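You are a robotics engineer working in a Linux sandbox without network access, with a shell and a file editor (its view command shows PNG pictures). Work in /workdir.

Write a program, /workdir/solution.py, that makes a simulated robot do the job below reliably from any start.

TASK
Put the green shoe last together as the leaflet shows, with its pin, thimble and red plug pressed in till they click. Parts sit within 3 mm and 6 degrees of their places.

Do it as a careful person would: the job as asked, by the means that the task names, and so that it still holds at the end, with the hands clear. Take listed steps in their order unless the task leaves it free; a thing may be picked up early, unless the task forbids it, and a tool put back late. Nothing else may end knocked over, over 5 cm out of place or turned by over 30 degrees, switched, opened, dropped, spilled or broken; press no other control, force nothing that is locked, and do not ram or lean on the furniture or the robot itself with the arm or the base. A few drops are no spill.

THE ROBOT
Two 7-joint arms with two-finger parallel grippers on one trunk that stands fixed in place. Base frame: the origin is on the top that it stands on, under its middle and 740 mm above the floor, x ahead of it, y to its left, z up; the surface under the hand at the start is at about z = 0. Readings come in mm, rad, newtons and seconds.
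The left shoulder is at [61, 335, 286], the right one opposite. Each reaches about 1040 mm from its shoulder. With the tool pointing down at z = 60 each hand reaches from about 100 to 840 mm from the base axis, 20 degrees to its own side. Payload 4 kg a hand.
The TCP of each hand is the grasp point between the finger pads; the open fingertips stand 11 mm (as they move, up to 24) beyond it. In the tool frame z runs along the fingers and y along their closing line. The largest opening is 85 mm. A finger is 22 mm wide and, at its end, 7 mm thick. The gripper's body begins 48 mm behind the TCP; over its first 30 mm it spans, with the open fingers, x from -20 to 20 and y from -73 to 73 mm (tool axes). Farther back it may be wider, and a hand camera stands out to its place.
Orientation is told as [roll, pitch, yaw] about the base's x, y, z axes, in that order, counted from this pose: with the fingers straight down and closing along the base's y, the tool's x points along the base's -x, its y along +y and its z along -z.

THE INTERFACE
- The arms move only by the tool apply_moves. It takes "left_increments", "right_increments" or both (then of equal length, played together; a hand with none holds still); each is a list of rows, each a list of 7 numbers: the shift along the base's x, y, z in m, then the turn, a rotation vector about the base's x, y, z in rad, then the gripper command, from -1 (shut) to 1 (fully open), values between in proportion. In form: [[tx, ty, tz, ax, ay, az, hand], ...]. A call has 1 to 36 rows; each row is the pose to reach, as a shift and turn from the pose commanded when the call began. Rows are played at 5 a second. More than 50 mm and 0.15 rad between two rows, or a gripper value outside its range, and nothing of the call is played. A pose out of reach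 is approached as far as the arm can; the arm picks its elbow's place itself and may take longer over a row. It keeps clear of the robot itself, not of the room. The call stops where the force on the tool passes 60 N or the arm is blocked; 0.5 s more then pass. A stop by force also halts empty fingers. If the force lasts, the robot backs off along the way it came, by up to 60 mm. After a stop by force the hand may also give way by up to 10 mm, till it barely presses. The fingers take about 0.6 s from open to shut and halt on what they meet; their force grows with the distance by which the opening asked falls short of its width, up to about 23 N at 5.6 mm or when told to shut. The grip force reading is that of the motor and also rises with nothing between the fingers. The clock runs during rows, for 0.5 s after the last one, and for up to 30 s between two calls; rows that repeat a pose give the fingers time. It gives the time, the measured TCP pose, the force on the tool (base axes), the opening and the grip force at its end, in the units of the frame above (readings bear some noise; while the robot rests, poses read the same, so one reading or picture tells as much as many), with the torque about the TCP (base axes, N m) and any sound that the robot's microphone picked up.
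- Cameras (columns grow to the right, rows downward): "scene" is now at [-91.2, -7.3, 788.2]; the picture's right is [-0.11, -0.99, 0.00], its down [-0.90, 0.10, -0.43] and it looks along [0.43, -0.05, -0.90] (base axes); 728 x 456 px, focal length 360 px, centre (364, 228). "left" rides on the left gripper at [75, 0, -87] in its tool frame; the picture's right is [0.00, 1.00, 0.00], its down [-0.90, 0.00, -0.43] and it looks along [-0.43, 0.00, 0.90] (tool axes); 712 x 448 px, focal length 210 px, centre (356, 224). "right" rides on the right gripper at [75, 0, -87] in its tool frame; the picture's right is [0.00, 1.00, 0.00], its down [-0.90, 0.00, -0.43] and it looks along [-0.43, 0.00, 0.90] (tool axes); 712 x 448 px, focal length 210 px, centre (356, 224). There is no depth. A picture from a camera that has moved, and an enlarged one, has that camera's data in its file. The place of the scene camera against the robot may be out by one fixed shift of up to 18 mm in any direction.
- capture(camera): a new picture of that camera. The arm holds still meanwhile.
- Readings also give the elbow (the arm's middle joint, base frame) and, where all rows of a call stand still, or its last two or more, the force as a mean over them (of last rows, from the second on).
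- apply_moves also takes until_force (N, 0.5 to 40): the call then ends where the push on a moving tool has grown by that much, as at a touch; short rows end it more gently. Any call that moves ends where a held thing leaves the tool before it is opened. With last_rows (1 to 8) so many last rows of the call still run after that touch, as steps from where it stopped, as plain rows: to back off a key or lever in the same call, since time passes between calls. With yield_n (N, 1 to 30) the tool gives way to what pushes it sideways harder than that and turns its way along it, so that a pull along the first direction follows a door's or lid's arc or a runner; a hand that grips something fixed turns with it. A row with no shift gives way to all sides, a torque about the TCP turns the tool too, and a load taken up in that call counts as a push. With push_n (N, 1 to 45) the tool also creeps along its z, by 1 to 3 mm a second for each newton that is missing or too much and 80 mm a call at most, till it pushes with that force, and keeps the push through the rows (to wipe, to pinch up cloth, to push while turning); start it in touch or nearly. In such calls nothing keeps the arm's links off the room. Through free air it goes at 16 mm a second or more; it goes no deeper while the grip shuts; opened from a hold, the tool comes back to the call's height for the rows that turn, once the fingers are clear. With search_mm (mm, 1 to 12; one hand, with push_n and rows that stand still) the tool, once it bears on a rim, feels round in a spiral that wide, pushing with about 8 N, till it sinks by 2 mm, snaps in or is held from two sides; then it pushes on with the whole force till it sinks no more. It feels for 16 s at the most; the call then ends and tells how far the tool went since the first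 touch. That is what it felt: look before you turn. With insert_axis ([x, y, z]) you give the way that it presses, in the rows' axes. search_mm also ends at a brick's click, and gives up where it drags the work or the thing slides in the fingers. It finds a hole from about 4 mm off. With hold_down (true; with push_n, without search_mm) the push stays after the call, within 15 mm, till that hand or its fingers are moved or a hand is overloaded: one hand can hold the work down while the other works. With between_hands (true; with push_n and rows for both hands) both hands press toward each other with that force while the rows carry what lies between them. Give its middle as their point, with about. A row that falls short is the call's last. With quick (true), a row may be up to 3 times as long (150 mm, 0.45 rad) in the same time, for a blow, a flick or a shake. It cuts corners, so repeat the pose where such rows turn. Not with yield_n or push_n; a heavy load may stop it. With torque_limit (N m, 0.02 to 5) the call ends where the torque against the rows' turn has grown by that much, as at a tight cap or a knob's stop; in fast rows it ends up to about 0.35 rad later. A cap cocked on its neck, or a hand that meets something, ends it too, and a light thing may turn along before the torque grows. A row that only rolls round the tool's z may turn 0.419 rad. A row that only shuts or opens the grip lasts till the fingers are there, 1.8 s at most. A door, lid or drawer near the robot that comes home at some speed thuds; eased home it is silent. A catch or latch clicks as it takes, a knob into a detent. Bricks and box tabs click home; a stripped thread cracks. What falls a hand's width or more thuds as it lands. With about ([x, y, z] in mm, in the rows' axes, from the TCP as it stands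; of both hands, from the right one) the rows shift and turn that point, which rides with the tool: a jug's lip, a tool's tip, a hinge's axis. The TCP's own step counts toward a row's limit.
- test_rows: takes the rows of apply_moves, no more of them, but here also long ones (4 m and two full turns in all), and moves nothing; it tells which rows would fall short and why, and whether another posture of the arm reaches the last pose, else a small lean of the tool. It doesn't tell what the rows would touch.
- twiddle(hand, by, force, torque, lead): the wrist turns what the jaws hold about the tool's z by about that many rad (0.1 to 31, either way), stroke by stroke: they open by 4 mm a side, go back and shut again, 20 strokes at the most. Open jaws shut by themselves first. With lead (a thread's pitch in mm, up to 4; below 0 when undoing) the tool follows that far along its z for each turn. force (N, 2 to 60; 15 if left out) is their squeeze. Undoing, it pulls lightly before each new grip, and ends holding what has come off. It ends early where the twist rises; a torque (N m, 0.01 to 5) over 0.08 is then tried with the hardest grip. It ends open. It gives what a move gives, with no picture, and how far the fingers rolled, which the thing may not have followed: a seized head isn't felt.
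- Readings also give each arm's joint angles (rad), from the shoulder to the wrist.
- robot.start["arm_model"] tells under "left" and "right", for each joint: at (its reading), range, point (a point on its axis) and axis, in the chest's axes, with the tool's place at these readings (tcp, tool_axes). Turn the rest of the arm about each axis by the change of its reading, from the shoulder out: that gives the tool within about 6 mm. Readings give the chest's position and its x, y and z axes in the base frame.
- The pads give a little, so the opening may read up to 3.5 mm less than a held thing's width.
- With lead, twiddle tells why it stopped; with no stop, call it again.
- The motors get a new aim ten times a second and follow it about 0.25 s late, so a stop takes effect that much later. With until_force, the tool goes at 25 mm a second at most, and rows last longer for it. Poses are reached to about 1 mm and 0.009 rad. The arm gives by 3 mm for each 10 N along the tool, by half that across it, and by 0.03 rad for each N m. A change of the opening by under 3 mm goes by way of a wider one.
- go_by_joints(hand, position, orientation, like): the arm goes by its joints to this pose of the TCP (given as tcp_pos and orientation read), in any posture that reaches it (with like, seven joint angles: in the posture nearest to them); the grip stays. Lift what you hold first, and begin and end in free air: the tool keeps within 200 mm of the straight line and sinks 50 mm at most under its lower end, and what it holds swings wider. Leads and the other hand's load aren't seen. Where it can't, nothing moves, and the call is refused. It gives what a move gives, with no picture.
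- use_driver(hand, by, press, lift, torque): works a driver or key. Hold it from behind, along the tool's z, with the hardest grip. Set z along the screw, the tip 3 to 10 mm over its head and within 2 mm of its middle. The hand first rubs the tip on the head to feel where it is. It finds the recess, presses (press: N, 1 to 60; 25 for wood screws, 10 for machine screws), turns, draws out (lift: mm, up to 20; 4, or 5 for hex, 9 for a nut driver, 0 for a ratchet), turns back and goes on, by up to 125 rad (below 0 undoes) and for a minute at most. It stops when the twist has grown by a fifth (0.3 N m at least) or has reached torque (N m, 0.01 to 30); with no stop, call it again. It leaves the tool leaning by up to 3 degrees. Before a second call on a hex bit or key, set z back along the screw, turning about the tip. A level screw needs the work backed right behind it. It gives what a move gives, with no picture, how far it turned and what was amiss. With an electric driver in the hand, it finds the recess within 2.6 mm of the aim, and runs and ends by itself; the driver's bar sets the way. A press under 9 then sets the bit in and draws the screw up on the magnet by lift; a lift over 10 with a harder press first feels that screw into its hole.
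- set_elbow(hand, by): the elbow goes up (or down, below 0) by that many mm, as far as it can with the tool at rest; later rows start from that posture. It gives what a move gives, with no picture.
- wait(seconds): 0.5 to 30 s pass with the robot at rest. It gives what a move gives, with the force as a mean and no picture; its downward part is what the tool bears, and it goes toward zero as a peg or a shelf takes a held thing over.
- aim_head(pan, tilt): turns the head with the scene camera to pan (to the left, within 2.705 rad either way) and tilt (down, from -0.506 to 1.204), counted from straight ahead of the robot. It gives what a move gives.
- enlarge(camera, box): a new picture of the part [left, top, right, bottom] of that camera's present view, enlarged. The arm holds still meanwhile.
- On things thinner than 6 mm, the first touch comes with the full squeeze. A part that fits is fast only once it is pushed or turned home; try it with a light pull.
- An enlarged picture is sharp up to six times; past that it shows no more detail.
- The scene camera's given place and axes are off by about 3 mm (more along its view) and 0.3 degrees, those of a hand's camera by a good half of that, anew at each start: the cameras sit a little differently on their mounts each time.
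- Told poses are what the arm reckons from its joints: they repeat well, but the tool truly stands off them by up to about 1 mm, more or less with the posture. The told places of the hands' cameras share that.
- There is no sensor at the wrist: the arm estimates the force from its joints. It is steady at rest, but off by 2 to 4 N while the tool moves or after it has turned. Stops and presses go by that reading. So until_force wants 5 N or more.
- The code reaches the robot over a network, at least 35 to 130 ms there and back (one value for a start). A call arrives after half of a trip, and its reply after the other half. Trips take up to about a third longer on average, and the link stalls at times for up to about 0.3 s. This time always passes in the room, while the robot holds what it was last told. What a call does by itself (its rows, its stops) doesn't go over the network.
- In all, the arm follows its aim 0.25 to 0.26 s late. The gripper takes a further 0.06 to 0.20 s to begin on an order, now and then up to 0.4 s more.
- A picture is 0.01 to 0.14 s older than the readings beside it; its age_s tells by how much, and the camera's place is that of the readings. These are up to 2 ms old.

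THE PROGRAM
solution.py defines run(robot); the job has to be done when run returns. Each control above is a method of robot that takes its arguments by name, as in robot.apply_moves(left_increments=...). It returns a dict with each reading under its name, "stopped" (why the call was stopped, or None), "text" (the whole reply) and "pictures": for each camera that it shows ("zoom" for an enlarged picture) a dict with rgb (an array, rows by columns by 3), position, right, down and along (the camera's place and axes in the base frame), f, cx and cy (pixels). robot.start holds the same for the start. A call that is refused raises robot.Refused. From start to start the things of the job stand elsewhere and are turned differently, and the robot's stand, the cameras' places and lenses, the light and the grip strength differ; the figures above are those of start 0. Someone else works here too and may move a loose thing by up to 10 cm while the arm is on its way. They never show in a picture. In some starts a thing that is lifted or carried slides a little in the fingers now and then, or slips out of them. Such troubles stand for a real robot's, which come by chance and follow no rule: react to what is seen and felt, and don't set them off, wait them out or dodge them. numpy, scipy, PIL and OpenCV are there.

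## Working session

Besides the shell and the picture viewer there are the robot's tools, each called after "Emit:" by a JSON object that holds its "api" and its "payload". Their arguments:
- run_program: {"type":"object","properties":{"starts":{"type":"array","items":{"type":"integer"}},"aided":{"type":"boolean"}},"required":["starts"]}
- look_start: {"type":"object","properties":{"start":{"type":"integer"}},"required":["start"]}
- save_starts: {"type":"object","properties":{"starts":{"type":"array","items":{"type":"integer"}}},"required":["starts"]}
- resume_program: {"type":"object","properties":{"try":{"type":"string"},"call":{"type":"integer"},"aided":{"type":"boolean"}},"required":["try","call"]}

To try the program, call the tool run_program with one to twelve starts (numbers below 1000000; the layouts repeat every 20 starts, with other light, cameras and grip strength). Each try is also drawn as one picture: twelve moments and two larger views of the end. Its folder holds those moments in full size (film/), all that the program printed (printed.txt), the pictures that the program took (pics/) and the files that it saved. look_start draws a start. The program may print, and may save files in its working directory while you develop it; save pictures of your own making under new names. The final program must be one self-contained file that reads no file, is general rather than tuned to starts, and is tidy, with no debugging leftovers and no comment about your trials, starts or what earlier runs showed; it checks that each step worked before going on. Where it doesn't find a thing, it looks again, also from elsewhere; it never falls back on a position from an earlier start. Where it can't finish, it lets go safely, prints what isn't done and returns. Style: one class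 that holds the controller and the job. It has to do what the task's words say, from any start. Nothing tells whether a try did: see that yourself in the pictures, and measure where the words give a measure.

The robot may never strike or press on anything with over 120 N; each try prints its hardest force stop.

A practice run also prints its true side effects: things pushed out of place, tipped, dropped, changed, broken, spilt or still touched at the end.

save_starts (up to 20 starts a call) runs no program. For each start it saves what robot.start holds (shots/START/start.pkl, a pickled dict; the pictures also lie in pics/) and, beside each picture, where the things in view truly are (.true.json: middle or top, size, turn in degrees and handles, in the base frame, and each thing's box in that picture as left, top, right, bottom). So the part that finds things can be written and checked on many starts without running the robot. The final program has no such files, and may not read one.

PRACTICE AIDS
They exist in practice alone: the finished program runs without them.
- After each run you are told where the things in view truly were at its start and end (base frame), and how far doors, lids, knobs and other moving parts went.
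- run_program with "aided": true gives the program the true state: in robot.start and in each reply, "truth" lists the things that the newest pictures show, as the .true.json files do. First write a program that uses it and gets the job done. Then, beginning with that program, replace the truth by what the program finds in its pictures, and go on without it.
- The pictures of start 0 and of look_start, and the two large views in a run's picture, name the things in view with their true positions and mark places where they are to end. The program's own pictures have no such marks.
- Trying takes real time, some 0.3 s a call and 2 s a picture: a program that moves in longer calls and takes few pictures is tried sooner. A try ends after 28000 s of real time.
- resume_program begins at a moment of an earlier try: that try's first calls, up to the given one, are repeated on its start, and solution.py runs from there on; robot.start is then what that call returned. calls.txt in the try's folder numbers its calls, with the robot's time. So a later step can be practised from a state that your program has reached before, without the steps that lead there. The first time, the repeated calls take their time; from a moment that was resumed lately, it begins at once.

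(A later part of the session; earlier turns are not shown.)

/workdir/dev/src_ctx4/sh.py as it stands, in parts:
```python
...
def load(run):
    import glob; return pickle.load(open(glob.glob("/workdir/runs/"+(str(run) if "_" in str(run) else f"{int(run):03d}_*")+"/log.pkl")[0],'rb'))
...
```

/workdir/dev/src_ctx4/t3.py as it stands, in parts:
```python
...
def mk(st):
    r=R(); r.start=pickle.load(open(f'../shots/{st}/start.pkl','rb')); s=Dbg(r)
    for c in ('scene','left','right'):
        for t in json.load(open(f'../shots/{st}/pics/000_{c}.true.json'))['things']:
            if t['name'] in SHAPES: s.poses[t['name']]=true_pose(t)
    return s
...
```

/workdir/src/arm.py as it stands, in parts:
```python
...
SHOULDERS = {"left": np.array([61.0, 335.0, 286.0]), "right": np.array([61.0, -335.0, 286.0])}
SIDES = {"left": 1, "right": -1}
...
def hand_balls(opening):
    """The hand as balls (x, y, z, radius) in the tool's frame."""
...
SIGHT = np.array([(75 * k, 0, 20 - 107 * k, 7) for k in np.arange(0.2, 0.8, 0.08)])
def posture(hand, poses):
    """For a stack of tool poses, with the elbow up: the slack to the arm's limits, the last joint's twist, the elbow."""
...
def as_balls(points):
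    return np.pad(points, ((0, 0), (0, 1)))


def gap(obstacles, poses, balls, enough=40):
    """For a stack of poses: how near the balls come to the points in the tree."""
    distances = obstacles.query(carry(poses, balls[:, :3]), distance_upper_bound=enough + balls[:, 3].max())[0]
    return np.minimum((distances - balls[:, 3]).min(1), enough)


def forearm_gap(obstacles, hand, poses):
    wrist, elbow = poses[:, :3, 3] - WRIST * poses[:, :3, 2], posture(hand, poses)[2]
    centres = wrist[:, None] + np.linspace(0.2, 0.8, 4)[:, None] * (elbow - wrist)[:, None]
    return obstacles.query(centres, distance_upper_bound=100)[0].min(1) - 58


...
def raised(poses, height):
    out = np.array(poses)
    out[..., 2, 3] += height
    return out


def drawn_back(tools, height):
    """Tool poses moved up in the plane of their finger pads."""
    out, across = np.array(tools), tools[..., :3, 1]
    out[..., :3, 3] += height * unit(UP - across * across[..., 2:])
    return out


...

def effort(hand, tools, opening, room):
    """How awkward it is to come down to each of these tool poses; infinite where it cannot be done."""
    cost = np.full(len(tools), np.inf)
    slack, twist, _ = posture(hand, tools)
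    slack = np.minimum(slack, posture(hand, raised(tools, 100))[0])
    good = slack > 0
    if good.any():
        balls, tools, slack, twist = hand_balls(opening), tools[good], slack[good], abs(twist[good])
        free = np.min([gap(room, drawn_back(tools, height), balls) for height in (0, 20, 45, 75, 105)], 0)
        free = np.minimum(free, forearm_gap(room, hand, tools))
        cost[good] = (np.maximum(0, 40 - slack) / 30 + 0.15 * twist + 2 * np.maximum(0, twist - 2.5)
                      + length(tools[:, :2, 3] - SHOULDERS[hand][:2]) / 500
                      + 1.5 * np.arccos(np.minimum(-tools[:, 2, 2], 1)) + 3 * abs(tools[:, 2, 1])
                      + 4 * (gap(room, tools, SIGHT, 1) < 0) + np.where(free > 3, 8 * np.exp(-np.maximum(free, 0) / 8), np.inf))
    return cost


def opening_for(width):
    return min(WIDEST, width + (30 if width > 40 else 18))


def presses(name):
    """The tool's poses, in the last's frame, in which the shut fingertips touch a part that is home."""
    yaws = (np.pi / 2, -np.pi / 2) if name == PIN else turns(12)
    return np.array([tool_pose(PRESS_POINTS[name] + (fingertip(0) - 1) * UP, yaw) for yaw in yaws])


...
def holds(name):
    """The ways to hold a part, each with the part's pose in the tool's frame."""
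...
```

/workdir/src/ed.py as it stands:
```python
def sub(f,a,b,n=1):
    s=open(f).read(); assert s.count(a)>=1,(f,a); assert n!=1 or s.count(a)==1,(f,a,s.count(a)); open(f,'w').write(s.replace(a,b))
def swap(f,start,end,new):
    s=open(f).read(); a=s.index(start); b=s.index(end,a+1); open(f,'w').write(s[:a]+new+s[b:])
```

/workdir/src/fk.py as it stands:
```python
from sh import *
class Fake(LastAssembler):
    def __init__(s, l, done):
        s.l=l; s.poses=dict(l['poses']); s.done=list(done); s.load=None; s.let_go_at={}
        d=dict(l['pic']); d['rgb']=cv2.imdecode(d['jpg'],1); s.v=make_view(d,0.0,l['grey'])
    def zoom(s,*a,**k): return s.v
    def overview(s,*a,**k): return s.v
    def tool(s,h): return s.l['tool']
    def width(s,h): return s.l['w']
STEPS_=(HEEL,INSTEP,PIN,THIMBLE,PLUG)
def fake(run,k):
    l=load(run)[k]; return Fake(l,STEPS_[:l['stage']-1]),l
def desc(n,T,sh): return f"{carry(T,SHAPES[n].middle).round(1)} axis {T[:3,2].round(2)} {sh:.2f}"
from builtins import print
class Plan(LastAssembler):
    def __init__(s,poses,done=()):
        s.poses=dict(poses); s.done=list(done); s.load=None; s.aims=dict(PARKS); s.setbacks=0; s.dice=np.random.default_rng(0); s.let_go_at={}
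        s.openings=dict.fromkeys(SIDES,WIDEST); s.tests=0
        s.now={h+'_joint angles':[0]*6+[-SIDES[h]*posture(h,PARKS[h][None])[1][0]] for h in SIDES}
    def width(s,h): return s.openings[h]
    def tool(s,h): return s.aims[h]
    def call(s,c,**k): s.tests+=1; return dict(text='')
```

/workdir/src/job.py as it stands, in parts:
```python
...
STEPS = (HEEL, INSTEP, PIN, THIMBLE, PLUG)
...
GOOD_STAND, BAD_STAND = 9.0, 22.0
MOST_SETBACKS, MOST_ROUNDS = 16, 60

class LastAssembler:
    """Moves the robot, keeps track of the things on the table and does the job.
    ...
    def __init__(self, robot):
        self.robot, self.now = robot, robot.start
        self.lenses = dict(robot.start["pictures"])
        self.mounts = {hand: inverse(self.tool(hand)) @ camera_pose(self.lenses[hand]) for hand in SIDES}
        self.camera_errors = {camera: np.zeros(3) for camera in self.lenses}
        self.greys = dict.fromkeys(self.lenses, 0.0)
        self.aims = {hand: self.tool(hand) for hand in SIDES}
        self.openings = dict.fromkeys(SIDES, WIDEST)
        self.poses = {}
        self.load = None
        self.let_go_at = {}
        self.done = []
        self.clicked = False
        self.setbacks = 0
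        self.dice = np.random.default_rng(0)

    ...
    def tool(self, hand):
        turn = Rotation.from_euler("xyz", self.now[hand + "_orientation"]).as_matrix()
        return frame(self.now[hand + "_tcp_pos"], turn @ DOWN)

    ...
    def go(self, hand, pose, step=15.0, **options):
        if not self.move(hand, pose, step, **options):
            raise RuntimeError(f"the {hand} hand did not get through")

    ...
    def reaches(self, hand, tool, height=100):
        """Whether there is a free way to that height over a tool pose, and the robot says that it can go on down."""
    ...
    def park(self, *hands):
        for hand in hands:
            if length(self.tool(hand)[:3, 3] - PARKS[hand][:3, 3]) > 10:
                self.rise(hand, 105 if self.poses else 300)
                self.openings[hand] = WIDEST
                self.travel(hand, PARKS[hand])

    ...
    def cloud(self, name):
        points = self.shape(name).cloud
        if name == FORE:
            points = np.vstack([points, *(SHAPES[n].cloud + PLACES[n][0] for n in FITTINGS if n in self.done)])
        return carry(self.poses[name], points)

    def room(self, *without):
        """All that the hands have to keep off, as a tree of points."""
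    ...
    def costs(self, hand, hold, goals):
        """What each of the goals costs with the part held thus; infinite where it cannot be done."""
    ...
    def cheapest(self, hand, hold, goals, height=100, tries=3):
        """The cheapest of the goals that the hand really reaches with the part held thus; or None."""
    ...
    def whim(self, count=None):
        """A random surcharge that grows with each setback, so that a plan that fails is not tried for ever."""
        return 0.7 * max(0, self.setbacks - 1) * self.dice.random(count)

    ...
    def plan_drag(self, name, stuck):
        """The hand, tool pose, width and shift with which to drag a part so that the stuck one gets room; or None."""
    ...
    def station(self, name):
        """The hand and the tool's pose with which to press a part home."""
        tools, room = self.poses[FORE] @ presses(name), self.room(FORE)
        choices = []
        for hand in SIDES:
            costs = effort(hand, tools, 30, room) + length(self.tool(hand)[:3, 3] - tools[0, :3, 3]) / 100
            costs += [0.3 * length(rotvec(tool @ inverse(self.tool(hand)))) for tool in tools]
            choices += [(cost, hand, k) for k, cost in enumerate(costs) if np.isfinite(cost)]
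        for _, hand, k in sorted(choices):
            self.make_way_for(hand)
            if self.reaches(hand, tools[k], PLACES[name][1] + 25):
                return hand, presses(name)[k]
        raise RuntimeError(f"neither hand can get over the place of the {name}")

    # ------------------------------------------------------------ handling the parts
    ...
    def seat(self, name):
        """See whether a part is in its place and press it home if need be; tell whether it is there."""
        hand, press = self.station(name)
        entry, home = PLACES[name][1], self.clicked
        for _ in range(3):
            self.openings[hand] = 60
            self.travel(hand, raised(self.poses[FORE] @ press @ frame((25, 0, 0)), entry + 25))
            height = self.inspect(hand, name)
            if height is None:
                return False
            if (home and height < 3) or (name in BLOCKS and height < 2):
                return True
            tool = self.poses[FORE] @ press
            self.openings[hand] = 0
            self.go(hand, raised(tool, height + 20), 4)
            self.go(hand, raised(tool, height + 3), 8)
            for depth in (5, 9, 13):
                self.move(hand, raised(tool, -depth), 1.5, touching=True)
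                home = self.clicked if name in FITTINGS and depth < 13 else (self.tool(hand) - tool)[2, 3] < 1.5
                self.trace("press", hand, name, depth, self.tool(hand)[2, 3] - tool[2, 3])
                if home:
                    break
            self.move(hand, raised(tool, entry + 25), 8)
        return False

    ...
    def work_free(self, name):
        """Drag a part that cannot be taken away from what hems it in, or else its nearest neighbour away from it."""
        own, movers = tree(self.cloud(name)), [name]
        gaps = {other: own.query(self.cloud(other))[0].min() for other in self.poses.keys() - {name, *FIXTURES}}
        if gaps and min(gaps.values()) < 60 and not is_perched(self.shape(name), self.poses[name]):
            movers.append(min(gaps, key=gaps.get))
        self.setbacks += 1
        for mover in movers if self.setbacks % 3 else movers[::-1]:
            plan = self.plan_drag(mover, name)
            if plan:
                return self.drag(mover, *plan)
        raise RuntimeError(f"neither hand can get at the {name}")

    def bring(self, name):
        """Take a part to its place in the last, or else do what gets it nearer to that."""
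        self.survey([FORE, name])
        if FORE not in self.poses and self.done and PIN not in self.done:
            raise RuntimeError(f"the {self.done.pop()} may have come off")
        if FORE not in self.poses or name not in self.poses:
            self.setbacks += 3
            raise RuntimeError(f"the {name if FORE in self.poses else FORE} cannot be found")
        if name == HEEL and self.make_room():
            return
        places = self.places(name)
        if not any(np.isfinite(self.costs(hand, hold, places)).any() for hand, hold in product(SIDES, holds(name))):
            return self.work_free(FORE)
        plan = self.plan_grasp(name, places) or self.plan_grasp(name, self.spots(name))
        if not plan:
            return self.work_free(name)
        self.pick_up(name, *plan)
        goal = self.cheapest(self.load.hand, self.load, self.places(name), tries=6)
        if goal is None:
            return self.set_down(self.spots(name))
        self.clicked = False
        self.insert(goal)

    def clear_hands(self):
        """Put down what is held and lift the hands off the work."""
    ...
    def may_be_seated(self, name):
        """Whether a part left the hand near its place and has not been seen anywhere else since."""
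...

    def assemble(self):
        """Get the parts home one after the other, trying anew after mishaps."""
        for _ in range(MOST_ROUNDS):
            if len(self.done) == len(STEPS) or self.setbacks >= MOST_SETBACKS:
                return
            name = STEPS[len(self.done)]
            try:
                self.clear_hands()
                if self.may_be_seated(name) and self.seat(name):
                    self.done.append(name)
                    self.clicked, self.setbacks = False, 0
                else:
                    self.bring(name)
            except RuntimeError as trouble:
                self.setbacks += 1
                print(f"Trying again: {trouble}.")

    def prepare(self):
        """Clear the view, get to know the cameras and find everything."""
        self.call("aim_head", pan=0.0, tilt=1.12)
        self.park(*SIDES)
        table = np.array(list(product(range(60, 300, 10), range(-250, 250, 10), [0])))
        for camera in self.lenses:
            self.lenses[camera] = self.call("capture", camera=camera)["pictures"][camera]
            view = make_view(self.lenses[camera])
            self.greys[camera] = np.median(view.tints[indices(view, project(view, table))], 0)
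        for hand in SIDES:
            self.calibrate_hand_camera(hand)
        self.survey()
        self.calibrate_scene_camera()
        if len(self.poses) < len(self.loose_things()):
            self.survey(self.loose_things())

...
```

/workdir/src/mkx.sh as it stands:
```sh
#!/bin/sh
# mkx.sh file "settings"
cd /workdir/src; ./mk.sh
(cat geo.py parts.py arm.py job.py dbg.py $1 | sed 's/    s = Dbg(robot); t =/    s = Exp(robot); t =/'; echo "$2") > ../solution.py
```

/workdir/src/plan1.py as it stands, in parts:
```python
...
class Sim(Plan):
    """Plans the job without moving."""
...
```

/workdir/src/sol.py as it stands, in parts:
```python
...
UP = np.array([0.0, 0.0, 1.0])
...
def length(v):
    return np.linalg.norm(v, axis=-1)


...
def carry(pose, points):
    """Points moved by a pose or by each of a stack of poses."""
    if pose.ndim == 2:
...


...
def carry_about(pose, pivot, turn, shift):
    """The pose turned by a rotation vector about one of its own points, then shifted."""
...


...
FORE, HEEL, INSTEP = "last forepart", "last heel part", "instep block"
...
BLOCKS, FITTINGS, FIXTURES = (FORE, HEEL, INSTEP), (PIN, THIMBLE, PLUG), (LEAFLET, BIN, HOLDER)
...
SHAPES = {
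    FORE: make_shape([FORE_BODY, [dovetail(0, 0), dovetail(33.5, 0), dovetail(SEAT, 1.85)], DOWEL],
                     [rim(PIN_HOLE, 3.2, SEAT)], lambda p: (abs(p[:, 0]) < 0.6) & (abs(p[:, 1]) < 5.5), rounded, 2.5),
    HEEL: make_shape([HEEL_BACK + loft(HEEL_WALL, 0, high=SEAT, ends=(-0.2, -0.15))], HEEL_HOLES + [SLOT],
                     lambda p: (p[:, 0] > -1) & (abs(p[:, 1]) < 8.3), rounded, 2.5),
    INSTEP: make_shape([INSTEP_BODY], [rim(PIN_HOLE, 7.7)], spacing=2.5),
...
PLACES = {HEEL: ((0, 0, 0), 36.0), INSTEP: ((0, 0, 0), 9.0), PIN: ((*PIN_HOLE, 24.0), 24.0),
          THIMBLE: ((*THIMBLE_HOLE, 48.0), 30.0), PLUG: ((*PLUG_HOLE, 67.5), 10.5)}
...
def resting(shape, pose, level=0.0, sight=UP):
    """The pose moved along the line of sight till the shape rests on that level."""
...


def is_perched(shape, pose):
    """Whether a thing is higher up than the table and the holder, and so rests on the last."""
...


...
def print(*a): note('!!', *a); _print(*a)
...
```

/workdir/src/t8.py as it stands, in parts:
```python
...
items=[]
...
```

```bash
cd /workdir/src && python3 - <<'EOF'
from ed import *
J='job.py'
sub(J,'''        """The hand and the tool's pose with which to press a part home."""''','''        """The hand, and its tool's pose in the last's frame, with which to press a part home; or None."""''')
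sub(J,'''                return hand, presses(name)[k]
        raise RuntimeError(f"neither hand can get over the place of the {name}")
''','''                return hand, presses(name)[k]
        return None
''')
sub(J,'''        hand, press = self.station(name)
        entry, home = PLACES[name][1], self.clicked
''','''        station = self.station(name)
        if not station:
            self.park(*SIDES)
            raise RuntimeError(f"neither hand can get over the place of the {name}")
        (hand, press), entry, home = station, PLACES[name][1], self.clicked
''')
sub(J,'''        if not any(np.isfinite(self.costs(hand, hold, places)).any() for hand, hold in product(SIDES, holds(name))):
            return self.work_free(FORE)
''','''        if not self.station(name) or all(self.cheapest(*way, places) is None for way in product(SIDES, holds(name))):
            return self.work_free(FORE)
''')
sub(J,'''            return self.work_free(name)
''','''            return self.work_free(FORE if is_perched(SHAPES[name], self.poses[name]) else name)
''')
swap(J,'''        gaps = {other: own.query''','''            plan = self.plan_drag(mover''','''        gaps = {other: own.query(self.cloud(other))[0].min() for other, pose in self.poses.items()
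                if other not in (name, *FIXTURES) and not is_perched(SHAPES[other], pose)}
        if gaps and min(gaps.values()) < 60:
            movers.append(min(gaps, key=gaps.get))
        for mover in movers if self.tries % 3 < 2 else movers[::-1]:
''')
swap(J,'''    def assemble(''','''    def prepare(''','''    def assemble(self):
        """Get the parts home one after the other, trying anew after mishaps."""
        for _ in range(MOST_TRIES * len(STEPS)):
            if len(self.done) == len(STEPS) or self.tries >= MOST_TRIES:
                return
            name = STEPS[len(self.done)]
            try:
                self.clear_hands()
                if self.may_be_seated(name) and self.seat(name):
                    self.done.append(name)
                    self.clicked, self.tries = False, 0
                    continue
                self.bring(name)
            except RuntimeError as trouble:
                print(f"Trying again: {trouble}.")
            self.tries += 1

''')
sub(J,'self.setbacks','self.tries',n=0)
sub(J,"MOST_SETBACKS, MOST_ROUNDS = 16, 60","MOST_TRIES = 20")
sub(J,'self.tries += 3','self.tries += 4')
sub(J,'''that grows with each setback, so that a plan that fails is not tried for ever."""
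        return 0.7 * max(0, self.tries - 1)''','''that grows with the tries, so that a plan that fails is not tried for ever."""
        return 0.6 * max(0, self.tries - 2)''')
swap('arm.py','''def effort(''','''def opening_for(''','''def effort(hand, tools, opening, room):
    """How awkward it is to come down to each of these tool poses; infinite where it cannot be done."""
    cost = np.full(len(tools), np.inf)
    slack, twist, _ = posture(hand, tools)
    slack = np.minimum(slack, posture(hand, raised(tools, 100))[0])
    good = slack > 0
    if good.any():
        balls, tools, slack, twist = hand_balls(opening), tools[good], slack[good], abs(twist[good])
        free = np.min([gap(room, drawn_back(tools, height), balls) for height in (0, 20, 45, 75, 105)], 0)
        free = np.minimum(free, forearm_gap(room, hand, tools))
        crossing = np.maximum(0, -SIDES[hand] * tools[:, 1, 3] - 100)
        stretch = np.maximum(0, 40 - slack) / 30 + length(tools[:, :2, 3] - SHOULDERS[hand][:2]) / 500 + crossing / 50
        turning = 0.15 * twist + 2 * np.maximum(0, twist - 2.5)
        leaning = 1.5 * np.arccos(np.minimum(-tools[:, 2, 2], 1)) + 3 * abs(tools[:, 2, 1])
        crowding = np.where(free > 3, 8 * np.exp(-np.maximum(free, 0) / 8), np.inf) + 4 * (gap(room, tools, SIGHT, 1) < 0)
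        cost[good] = stretch + turning + leaning + crowding
    return cost


''')
sub('fk.py','s.setbacks=0','s.tries=0')
EOF
./mk.sh; cat > mc2.py <<'EOF'
# one part moved by up to 100 mm, with a strict stand-in for the robot's own reach test
import plan1
from plan1 import *
def strict(s,hand,tool,height=100):
    return (SIDES[hand]*tool[1,3]>-130 or tool[0,3]>330) and LastAssembler.reaches(s,hand,tool,height)
Sim.reaches=strict
if sys.argv[1]=='82': print(go(load('019_start82')[-1]['poses'])[1]); sys.exit()
rng=np.random.default_rng(int(sys.argv[1]))
for trial in range(int(sys.argv[2])):
    st=int(rng.choice([k for k in range(20) if k not in (5,7)])); P=t3.mk(st).poses; s=Plan(P)
    names=[n for n in (*BLOCKS,*FITTINGS) if n in P]
    for _ in range(500):
        n=names[rng.integers(len(names))]; a=rng.uniform(0,7); c=SHAPES[n].middle
        T=resting(SHAPES[n],carry_about(P[n],c,UP*rng.uniform(-.5,.5),rng.uniform(60,100)*np.array([np.cos(a),np.sin(a),0])))
        if gap(s.room(n),T[None],as_balls(SHAPES[n].cloud[::7]))[0]>15 and carry(T,c)[0]<130: break
    else: continue
    P[n]=T; r=go(P)[1]
    print(st,n[-6:],carry(T,c)[:2].round(),r[:5],r[-12:],[x for x in r.split(' | ') if 'DRAG' in x or '!!' in x or 'KEY' in x][:5],r.count('down'),flush=True)
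EOF
python3 mc2.py 82; (timeout 560 python3 mc2.py 1 30 > /tmp/a.txt &) ; timeout 560 python3 mc2.py 2 30 > /tmp/b.txt; cat /tmp/a.txt /tmp/b.txt | wc -l;  cat /tmp/a.txt /tmp/b.txt | grep -v "OK.*\[\] [012]" | cut -c1-240
```

```text
OK DRAG repart r w68 [35. 35.] | DRAG repart r w68 [48. 13.] | fore r w76 t-30 down | heel l w59 t0 IN | bloc l w48 t0 IN | pin r w13 t15 IN | thim r w18 t-0 IN | plug r w14 t0 IN (8s 35t)
47
2 l part [ 97. -53.] OK DR IN (28s 39t) ['OK DRAG repart r w28 [25. 43.]'] 2
3 e plug [ 112. -398.] OK fo IN (39s 43t) [] 3
2 repart [ 105. -178.] OK DR  IN (6s 34t) ['OK DRAG repart r w68 [48. 13.]'] 1
17 ck pin [60. 47.] OK he IN (45s 38t) ['DRAG ck pin r w16 [25. 43.]'] 1
2 l part [115.  57.] OK DR  IN (7s 34t) ['OK DRAG repart r w28 [ 0. 50.]'] 1
2 repart [  78. -180.] OK DR  IN (7s 34t) ['OK DRAG repart r w64 [35. 35.]'] 1
17 ck pin [95. -1.] OK he IN (37s 38t) ['DRAG ck pin l w16 [ 0. 50.]'] 1
```

```bash
cd /workdir/src && ./mkx.sh x4.py "VICTIMS = FITTINGS; WHEN = (1,1,2,2,3,4,5); SEED = 0"
```

```text
(no output)
```

Emit:
{"api": "run_program", "payload": {"starts": [80,82,85,86,87,88,89,94], "aided": true}}

```text
start 80: the program ran to its end; ended at 410 s after 375 calls; force stops 0; side effects: none; picture: runs/021_start80/film.png
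truly, at the start (base frame, mm): last forepart middle [231.0, -86.0, 23.0], turned 23.0 degrees; last heel part middle [269.0, 128.0, 39.0], turned 78.0 degrees; instep block middle [90.0, 152.0, 21.0], turned 9.0 degrees; lock pin middle [211.0, 10.0, 17.0], turned 41.0 degrees; steel thimble middle [347.0, -135.0, 16.0], turned -42.0 degrees; size plug middle [334.0, -262.0, 23.0], turned -79.0 degrees; leaflet middle [490.0, 94.0, 133.0], turned -89.0 degrees; fittings holder middle [326.0, -260.0, 8.0], turned -54.0 degrees; parts bin middle [501.0, -425.0, 63.0], turned -94.0 degrees
truly, at the end (base frame, mm): last forepart middle [319.0, -77.0, 23.0], turned 18.0 degrees; last heel part middle [221.0, -113.0, 39.0], turned 19.0 degrees; instep block middle [279.0, -94.0, 57.0], turned 18.0 degrees; lock pin middle [294.0, -92.0, 41.0], turned -27.0 degrees; steel thimble middle [196.0, -119.0, 64.0], turned -106.0 degrees; size plug middle [223.0, -108.0, 74.0], turned -18.0 degrees; parts bin middle [501.0, -425.0, 63.0], turned -94.0 degrees; fittings holder middle [326.0, -260.0, 8.0], turned -54.0 degrees; leaflet middle [490.0, 94.0, 133.0], turned -89.0 degrees
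Trying again: the last forepart is not where it was seen.
Trying again: the lock pin is not between the fingers.
Trying again: the steel thimble is not between the fingers.
Trying again: the size plug is not between the fingers.
The shoe last is put together.
DONE 5 t 409.9 calls 375 cpu 72

start 82: the program ran to its end; ended at 789 s after 786 calls; force stops 0; side effects: none; picture: runs/021_start82/film.png
truly, at the start (base frame, mm): last forepart middle [177.0, -189.0, 23.0], turned 143.0 degrees; last heel part middle [180.0, -3.0, 39.0], turned 61.0 degrees; instep block middle [403.0, 193.0, 21.0], turned 112.0 degrees; lock pin middle [337.0, -200.0, 17.0], turned 35.0 degrees; steel thimble middle [310.0, -160.0, 16.0], turned 50.0 degrees; size plug middle [424.0, -311.0, 7.0], turned -179.0 degrees; leaflet middle [562.0, -129.0, 133.0], turned -87.0 degrees; parts bin middle [551.0, -575.0, 63.0], turned -94.0 degrees; fittings holder middle [326.0, -370.0, 8.0], turned -90.0 degrees
truly, at the end (base frame, mm): last forepart middle [340.0, -52.0, 23.0], turned 0.0 degrees; last heel part middle [235.0, -55.0, 39.0], turned -1.0 degrees; instep block middle [296.0, -56.0, 57.0], turned 0.0 degrees; lock pin middle [300.0, -154.0, 5.0], turned -21.0 degrees; steel thimble middle [312.0, -161.0, 16.0], turned 48.0 degrees; size plug middle [424.0, -311.0, 7.0], turned -179.0 degrees; fittings holder middle [326.0, -370.0, 8.0], turned -90.0 degrees; parts bin middle [551.0, -575.0, 63.0], turned -94.0 degrees; leaflet middle [562.0, -129.0, 133.0], turned -87.0 degrees
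Trying again: the last heel part is not between the fingers.
Trying again: the lock pin is not between the fingers.
Trying again: the lock pin is not where it was seen.
Trying again: the lock pin is not where it was seen.
Trying again: the lock pin is not where it was seen.
Trying again: the lock pin is not where it was seen.
Trying again: the lock pin is not where it was seen.
Trying again: the lock pin is not where it was seen.
Trying again: the lock pin is not where it was seen.
Trying again: the lock pin is not where it was seen.
Trying again: the lock pin is not where it was seen.
Trying again: the lock pin is not where it was seen.
Trying again: the lock pin is not where it was seen.
Trying again: the lock pin is not where it was seen.
Trying again: the lock pin is not where it was seen.
Trying again: the lock pin is not where it was seen.
Trying again: the lock pin is not where it was seen.
Trying again: the lock pin is not where it was seen.
Trying again: the lock pin is not where it was seen.
Trying again: the lock pin is not where it was seen.
Trying again: the lock pin is not where it was seen.
Not in place: lock pin, steel thimble, size plug.
DONE 2 t 789.1 calls 786 cpu 292

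start 85: the program ran to its end; ended at 750 s after 606 calls; force stops 0; side effects: none; picture: runs/021_start85/film.png
truly, at the start (base frame, mm): last forepart middle [249.0, -122.0, 23.0], turned 115.0 degrees; last heel part middle [188.0, 64.0, 39.0], turned -31.0 degrees; instep block middle [357.0, 228.0, 21.0], turned 78.0 degrees; lock pin middle [138.0, -395.0, 17.0], turned 98.0 degrees; steel thimble middle [177.0, -267.0, 16.0], turned 48.0 degrees; size plug middle [349.0, -104.0, 7.0], turned -58.0 degrees; leaflet middle [487.0, -50.0, 133.0], turned -87.0 degrees; fittings holder middle [276.0, -320.0, 8.0], turned -90.0 degrees; parts bin middle [501.0, -525.0, 63.0], turned -94.0 degrees
truly, at the end (base frame, mm): last forepart middle [159.0, -91.0, 23.0], turned -151.0 degrees; last heel part middle [250.0, -36.0, 39.0], turned -151.0 degrees; instep block middle [196.0, -66.0, 57.0], turned -150.0 degrees; lock pin middle [182.0, -71.0, 41.0], turned 149.0 degrees; steel thimble middle [273.0, -26.0, 64.0], turned -166.0 degrees; size plug middle [248.0, -41.0, 74.0], turned 24.0 degrees; fittings holder middle [276.0, -320.0, 8.0], turned -90.0 degrees; parts bin middle [501.0, -525.0, 63.0], turned -94.0 degrees
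Trying again: the last heel part is not where it was seen.
Trying again: the lock pin is not between the fingers.
Trying again: the steel thimble is not between the fingers.
Trying again: the size plug is not between the fingers.
The shoe last is put together.
DONE 5 t 750.2 calls 606 cpu 188

start 86: the program ran to its end; ended at 1305 s after 921 calls; force stops 0; side effects: none; picture: runs/021_start86/film.png
truly, at the start (base frame, mm): last forepart middle [325.0, -201.0, 23.0], turned -6.0 degrees; last heel part middle [207.0, 87.0, 39.0], turned -177.0 degrees; instep block middle [234.0, 203.0, 21.0], turned 84.0 degrees; lock pin middle [125.0, -182.0, 17.0], turned -46.0 degrees; steel thimble middle [236.0, 8.0, 16.0], turned -7.0 degrees; size plug middle [293.0, -14.0, 7.0], turned -135.0 degrees; leaflet middle [523.0, -80.0, 133.0], turned -90.0 degrees; fittings holder middle [276.0, -320.0, 8.0], turned -90.0 degrees; parts bin middle [501.0, -525.0, 63.0], turned -94.0 degrees
truly, at the end (base frame, mm): last forepart middle [284.0, -142.0, 23.0], turned -27.0 degrees; last heel part middle [188.0, -96.0, 39.0], turned -28.0 degrees; instep block middle [243.0, -125.0, 57.0], turned -28.0 degrees; lock pin middle [255.0, -134.0, 41.0], turned -57.0 degrees; steel thimble middle [202.0, -326.0, 8.0], turned -17.0 degrees; size plug middle [293.0, -14.0, 7.0], turned -135.0 degrees; fittings holder middle [276.0, -320.0, 8.0], turned -90.0 degrees; parts bin middle [501.0, -525.0, 63.0], turned -94.0 degrees; leaflet middle [523.0, -80.0, 133.0], turned -90.0 degrees
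Trying again: the last heel part is not between the fingers.
Trying again: the instep block is not between the fingers.
Trying again: the lock pin is not between the fingers.
Trying again: the lock pin is not between the fingers.
Trying again: the steel thimble is not between the fingers.
Trying again: the steel thimble is not where it was seen.
Trying again: the steel thimble is not where it was seen.
Trying again: the steel thimble cannot be found.
Trying again: the steel thimble is not where it was seen.
Trying again: the steel thimble is not where it was seen.
Trying again: the steel thimble is not where it was seen.
Trying again: the steel thimble is not where it was seen.
Trying again: the steel thimble is not where it was seen.
Trying again: neither hand can get at the steel thimble.
Trying again: neither hand can get at the steel thimble.
Trying again: neither hand can get at the steel thimble.
Trying again: neither hand can get at the steel thimble.
Trying again: neither hand can get at the steel thimble.
Trying again: neither hand can get at the steel thimble.
Trying again: neither hand can get at the steel thimble.
Not in place: steel thimble, size plug.
DONE 3 t 1206.3 calls 921 cpu 612

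start 87: the program ran to its end; ended at 942 s after 733 calls; force stops 0; side effects: none; picture: runs/021_start87/film.png
truly, at the start (base frame, mm): last forepart middle [71.0, 178.0, 23.0], turned 82.0 degrees; last heel part middle [201.0, 23.0, 39.0], turned 94.0 degrees; instep block middle [289.0, 367.0, 21.0], turned -96.0 degrees; steel thimble middle [40.0, 66.0, 16.0], turned 14.0 degrees; leaflet middle [370.0, 66.0, 133.0], turned -92.0 degrees; fittings holder middle [176.0, -170.0, 8.0], turned -90.0 degrees
truly, at the end (base frame, mm): last forepart middle [194.0, 168.0, 23.0], turned 90.0 degrees; last heel part middle [197.0, 62.0, 39.0], turned 90.0 degrees; instep block middle [197.0, 124.0, 57.0], turned 89.0 degrees; lock pin middle [200.0, 139.0, 41.0], turned 18.0 degrees; steel thimble middle [194.0, 37.0, 64.0], turned 38.0 degrees; size plug middle [193.0, 66.0, 74.0], turned -1.0 degrees; parts bin middle [401.0, -375.0, 63.0], turned -94.0 degrees; fittings holder middle [176.0, -170.0, 8.0], turned -90.0 degrees; leaflet middle [370.0, 66.0, 133.0], turned -92.0 degrees
Trying again: the lock pin is not between the fingers.
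Trying again: the steel thimble is not between the fingers.
Trying again: the size plug is not between the fingers.
Trying again: the size plug does not lie as it seemed to.
The shoe last is put together.
DONE 5 t 941.7 calls 733 cpu 192

start 88: the program ran to its end; ended at 1024 s after 755 calls; force stops 0; side effects: none; picture: runs/021_start88/film.png
truly, at the start (base frame, mm): last forepart middle [327.0, 9.0, 23.0], turned -49.0 degrees; last heel part middle [166.0, 35.0, 39.0], turned 105.0 degrees; instep block middle [197.0, 320.0, 21.0], turned -104.0 degrees; lock pin middle [323.0, -148.0, 17.0], turned -82.0 degrees; steel thimble middle [505.0, -316.0, 16.0], turned 11.0 degrees; size plug middle [554.0, -160.0, 7.0], turned 23.0 degrees; fittings holder middle [376.0, -220.0, 8.0], turned -90.0 degrees; leaflet middle [566.0, 87.0, 133.0], turned -98.0 degrees; parts bin middle [601.0, -425.0, 63.0], turned -94.0 degrees
truly, at the end (base frame, mm): last forepart middle [326.0, 11.0, 23.0], turned -48.0 degrees; last heel part middle [253.0, 88.0, 39.0], turned -48.0 degrees; instep block middle [294.0, 41.0, 57.0], turned -48.0 degrees; lock pin middle [302.0, 28.0, 41.0], turned -2.0 degrees; steel thimble middle [239.0, 108.0, 64.0], turned -33.0 degrees; size plug middle [259.0, 87.0, 74.0], turned -163.0 degrees; fittings holder middle [376.0, -220.0, 8.0], turned -90.0 degrees; parts bin middle [601.0, -425.0, 63.0], turned -94.0 degrees
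Trying again: the last heel part is not where it was seen.
Trying again: the lock pin is not between the fingers.
Trying again: the steel thimble is not between the fingers.
Trying again: the size plug is not between the fingers.
Trying again: the size plug is not between the fingers.
The shoe last is put together.
DONE 5 t 1023.8 calls 755 cpu 244

start 89: the program ran to its end; ended at 728 s after 549 calls; force stops 0; side effects: none; picture: runs/021_start89/film.png
truly, at the start (base frame, mm): last forepart middle [144.0, -32.0, 23.0], turned -128.0 degrees; last heel part middle [193.0, 209.0, 39.0], turned 112.0 degrees; instep block middle [7.0, 172.0, 21.0], turned -63.0 degrees; lock pin middle [281.0, -169.0, 17.0], turned -74.0 degrees; steel thimble middle [74.0, -210.0, 16.0], turned -29.0 degrees; size plug middle [321.0, -160.0, 7.0], turned -34.0 degrees; leaflet middle [370.0, 85.0, 133.0], turned -93.0 degrees; parts bin middle [401.0, -425.0, 63.0], turned -94.0 degrees; fittings holder middle [176.0, -220.0, 8.0], turned -90.0 degrees
truly, at the end (base frame, mm): last forepart middle [144.0, -32.0, 23.0], turned -129.0 degrees; last heel part middle [207.0, 52.0, 39.0], turned -129.0 degrees; instep block middle [169.0, 4.0, 57.0], turned -129.0 degrees; lock pin middle [157.0, -6.0, 41.0], turned 157.0 degrees; steel thimble middle [225.0, 70.0, 64.0], turned -51.0 degrees; size plug middle [208.0, 47.0, 74.0], turned 4.0 degrees; parts bin middle [401.0, -425.0, 63.0], turned -94.0 degrees; fittings holder middle [176.0, -220.0, 8.0], turned -90.0 degrees; leaflet middle [370.0, 85.0, 133.0], turned -93.0 degrees
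Trying again: the lock pin is not between the fingers.
Trying again: the steel thimble is not between the fingers.
Trying again: the size plug is not between the fingers.
Trying again: the right hand was stopped on its way.
Trying again: the right hand was stopped on its way.
Trying again: the right hand was stopped on its way.
Trying again: the right hand was stopped on its way.
Trying again: the right hand was stopped on its way.
Trying again: the right hand was stopped on its way.
Trying again: the right hand was stopped on its way.
The shoe last is put together.
DONE 5 t 728.4 calls 549 cpu 122

start 94: the program ran to its end; ended at 958 s after 714 calls; force stops 0; side effects: none; picture: runs/021_start94/film.png
truly, at the start (base frame, mm): last forepart middle [163.0, -20.0, 23.0], turned 149.0 degrees; last heel part middle [184.0, 202.0, 39.0], turned -27.0 degrees; instep block middle [184.0, 404.0, 21.0], turned -72.0 degrees; lock pin middle [55.0, -60.0, 17.0], turned -133.0 degrees; steel thimble middle [292.0, -173.0, 16.0], turned 52.0 degrees; size plug middle [250.0, -126.0, 7.0], turned -79.0 degrees; leaflet middle [389.0, 143.0, 133.0], turned -83.0 degrees; fittings holder middle [176.0, -220.0, 8.0], turned -90.0 degrees; parts bin middle [401.0, -425.0, 63.0], turned -94.0 degrees
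truly, at the end (base frame, mm): last forepart middle [170.0, 71.0, 23.0], turned 120.0 degrees; last heel part middle [226.0, -19.0, 39.0], turned 120.0 degrees; instep block middle [195.0, 35.0, 57.0], turned 120.0 degrees; lock pin middle [189.0, 49.0, 41.0], turned -108.0 degrees; steel thimble middle [236.0, -42.0, 64.0], turned -179.0 degrees; size plug middle [220.0, -18.0, 74.0], turned -123.0 degrees; parts bin middle [401.0, -425.0, 63.0], turned -94.0 degrees; leaflet middle [389.0, 143.0, 133.0], turned -83.0 degrees; fittings holder middle [176.0, -220.0, 8.0], turned -90.0 degrees
Trying again: the left hand was stopped on its way.
Trying again: the lock pin is not between the fingers.
Trying again: the steel thimble is not between the fingers.
Trying again: the steel thimble does not lie as it seemed to.
Trying again: the size plug is not between the fingers.
Trying again: the size plug is not between the fingers.
Trying again: the size plug was not gripped well.
The shoe last is put together.
DONE 5 t 958.4 calls 714 cpu 169
```

```bash
cd /workdir; ls; ls src; wc src/geo.py src/parts.py src/arm.py src/job.py; cat src/mk.sh; cat src/tr.sh; ls runs | tail -20
```

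```text
dev
pics
runs
shots
solution.py
src
start0
arm.py
dbg.py
ed.py
fk.py
geo.py
job.py
job_017.py.bak
mc.py
mc2.py
mk.sh
mkx.sh
off.py
padfit.py
parts.py
plan0.py
plan1.py
prof.py
sh.py
sol.py
t10.py
t11.py
t12.py
t13.py
t14.py
t2.py
t3.py
t4.py
t5.py
t6.py
t7.py
t8.py
t9.py
t_scan.py
tr.sh
x1.py
x2.py
x3.py
x4.py
x5.py
  352  2032 16137 src/geo.py
  168  1482  9874 src/parts.py
  207  1794 11076 src/arm.py
  869  5423 47095 src/job.py
 1596 10731 84182 total
#!/bin/sh
# mk.sh [final]
cd /workdir/src
if [ "$1" = final ]; then cat geo.py parts.py arm.py job.py > ../solution.py; else cat geo.py parts.py arm.py job.py dbg.py > ../solution.py; fi
cat geo.py parts.py arm.py job.py dbg.py > /workdir/src/sol.py
#!/bin/sh
# tr.sh run from-regex count
grep "DROP\|truth\|GRASP\|DRAG\|RELEASE\|!!\|width\|slide\|>>" /workdir/runs/$1/trace.txt | awk "/$2/{f=1} f" | grep -v "cannot be found\|heard: snap" | sed 's/ twist \[[^]]*\]//; s/ roll [-0-9.]*//; s/ cpu.*//; s/t=[0-9.]* //; s/\.0\b//g; s/Trying again: the//; s/  */ /g; s/ F \[.*//; s/\] \[[0-9, ]*\] mine/] mine/; s/steel \|size \|lock \|last \| part\| block//g' | cut -c1-125 | head -$3
018_start75
018_start76
018_start77
019_start77
019_start78
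019_start79
019_start80
019_start81
019_start82
019_start83
019_start84
020_start82
021_start80
021_start82
021_start85
021_start86
021_start87
021_start88
021_start89
021_start94
```

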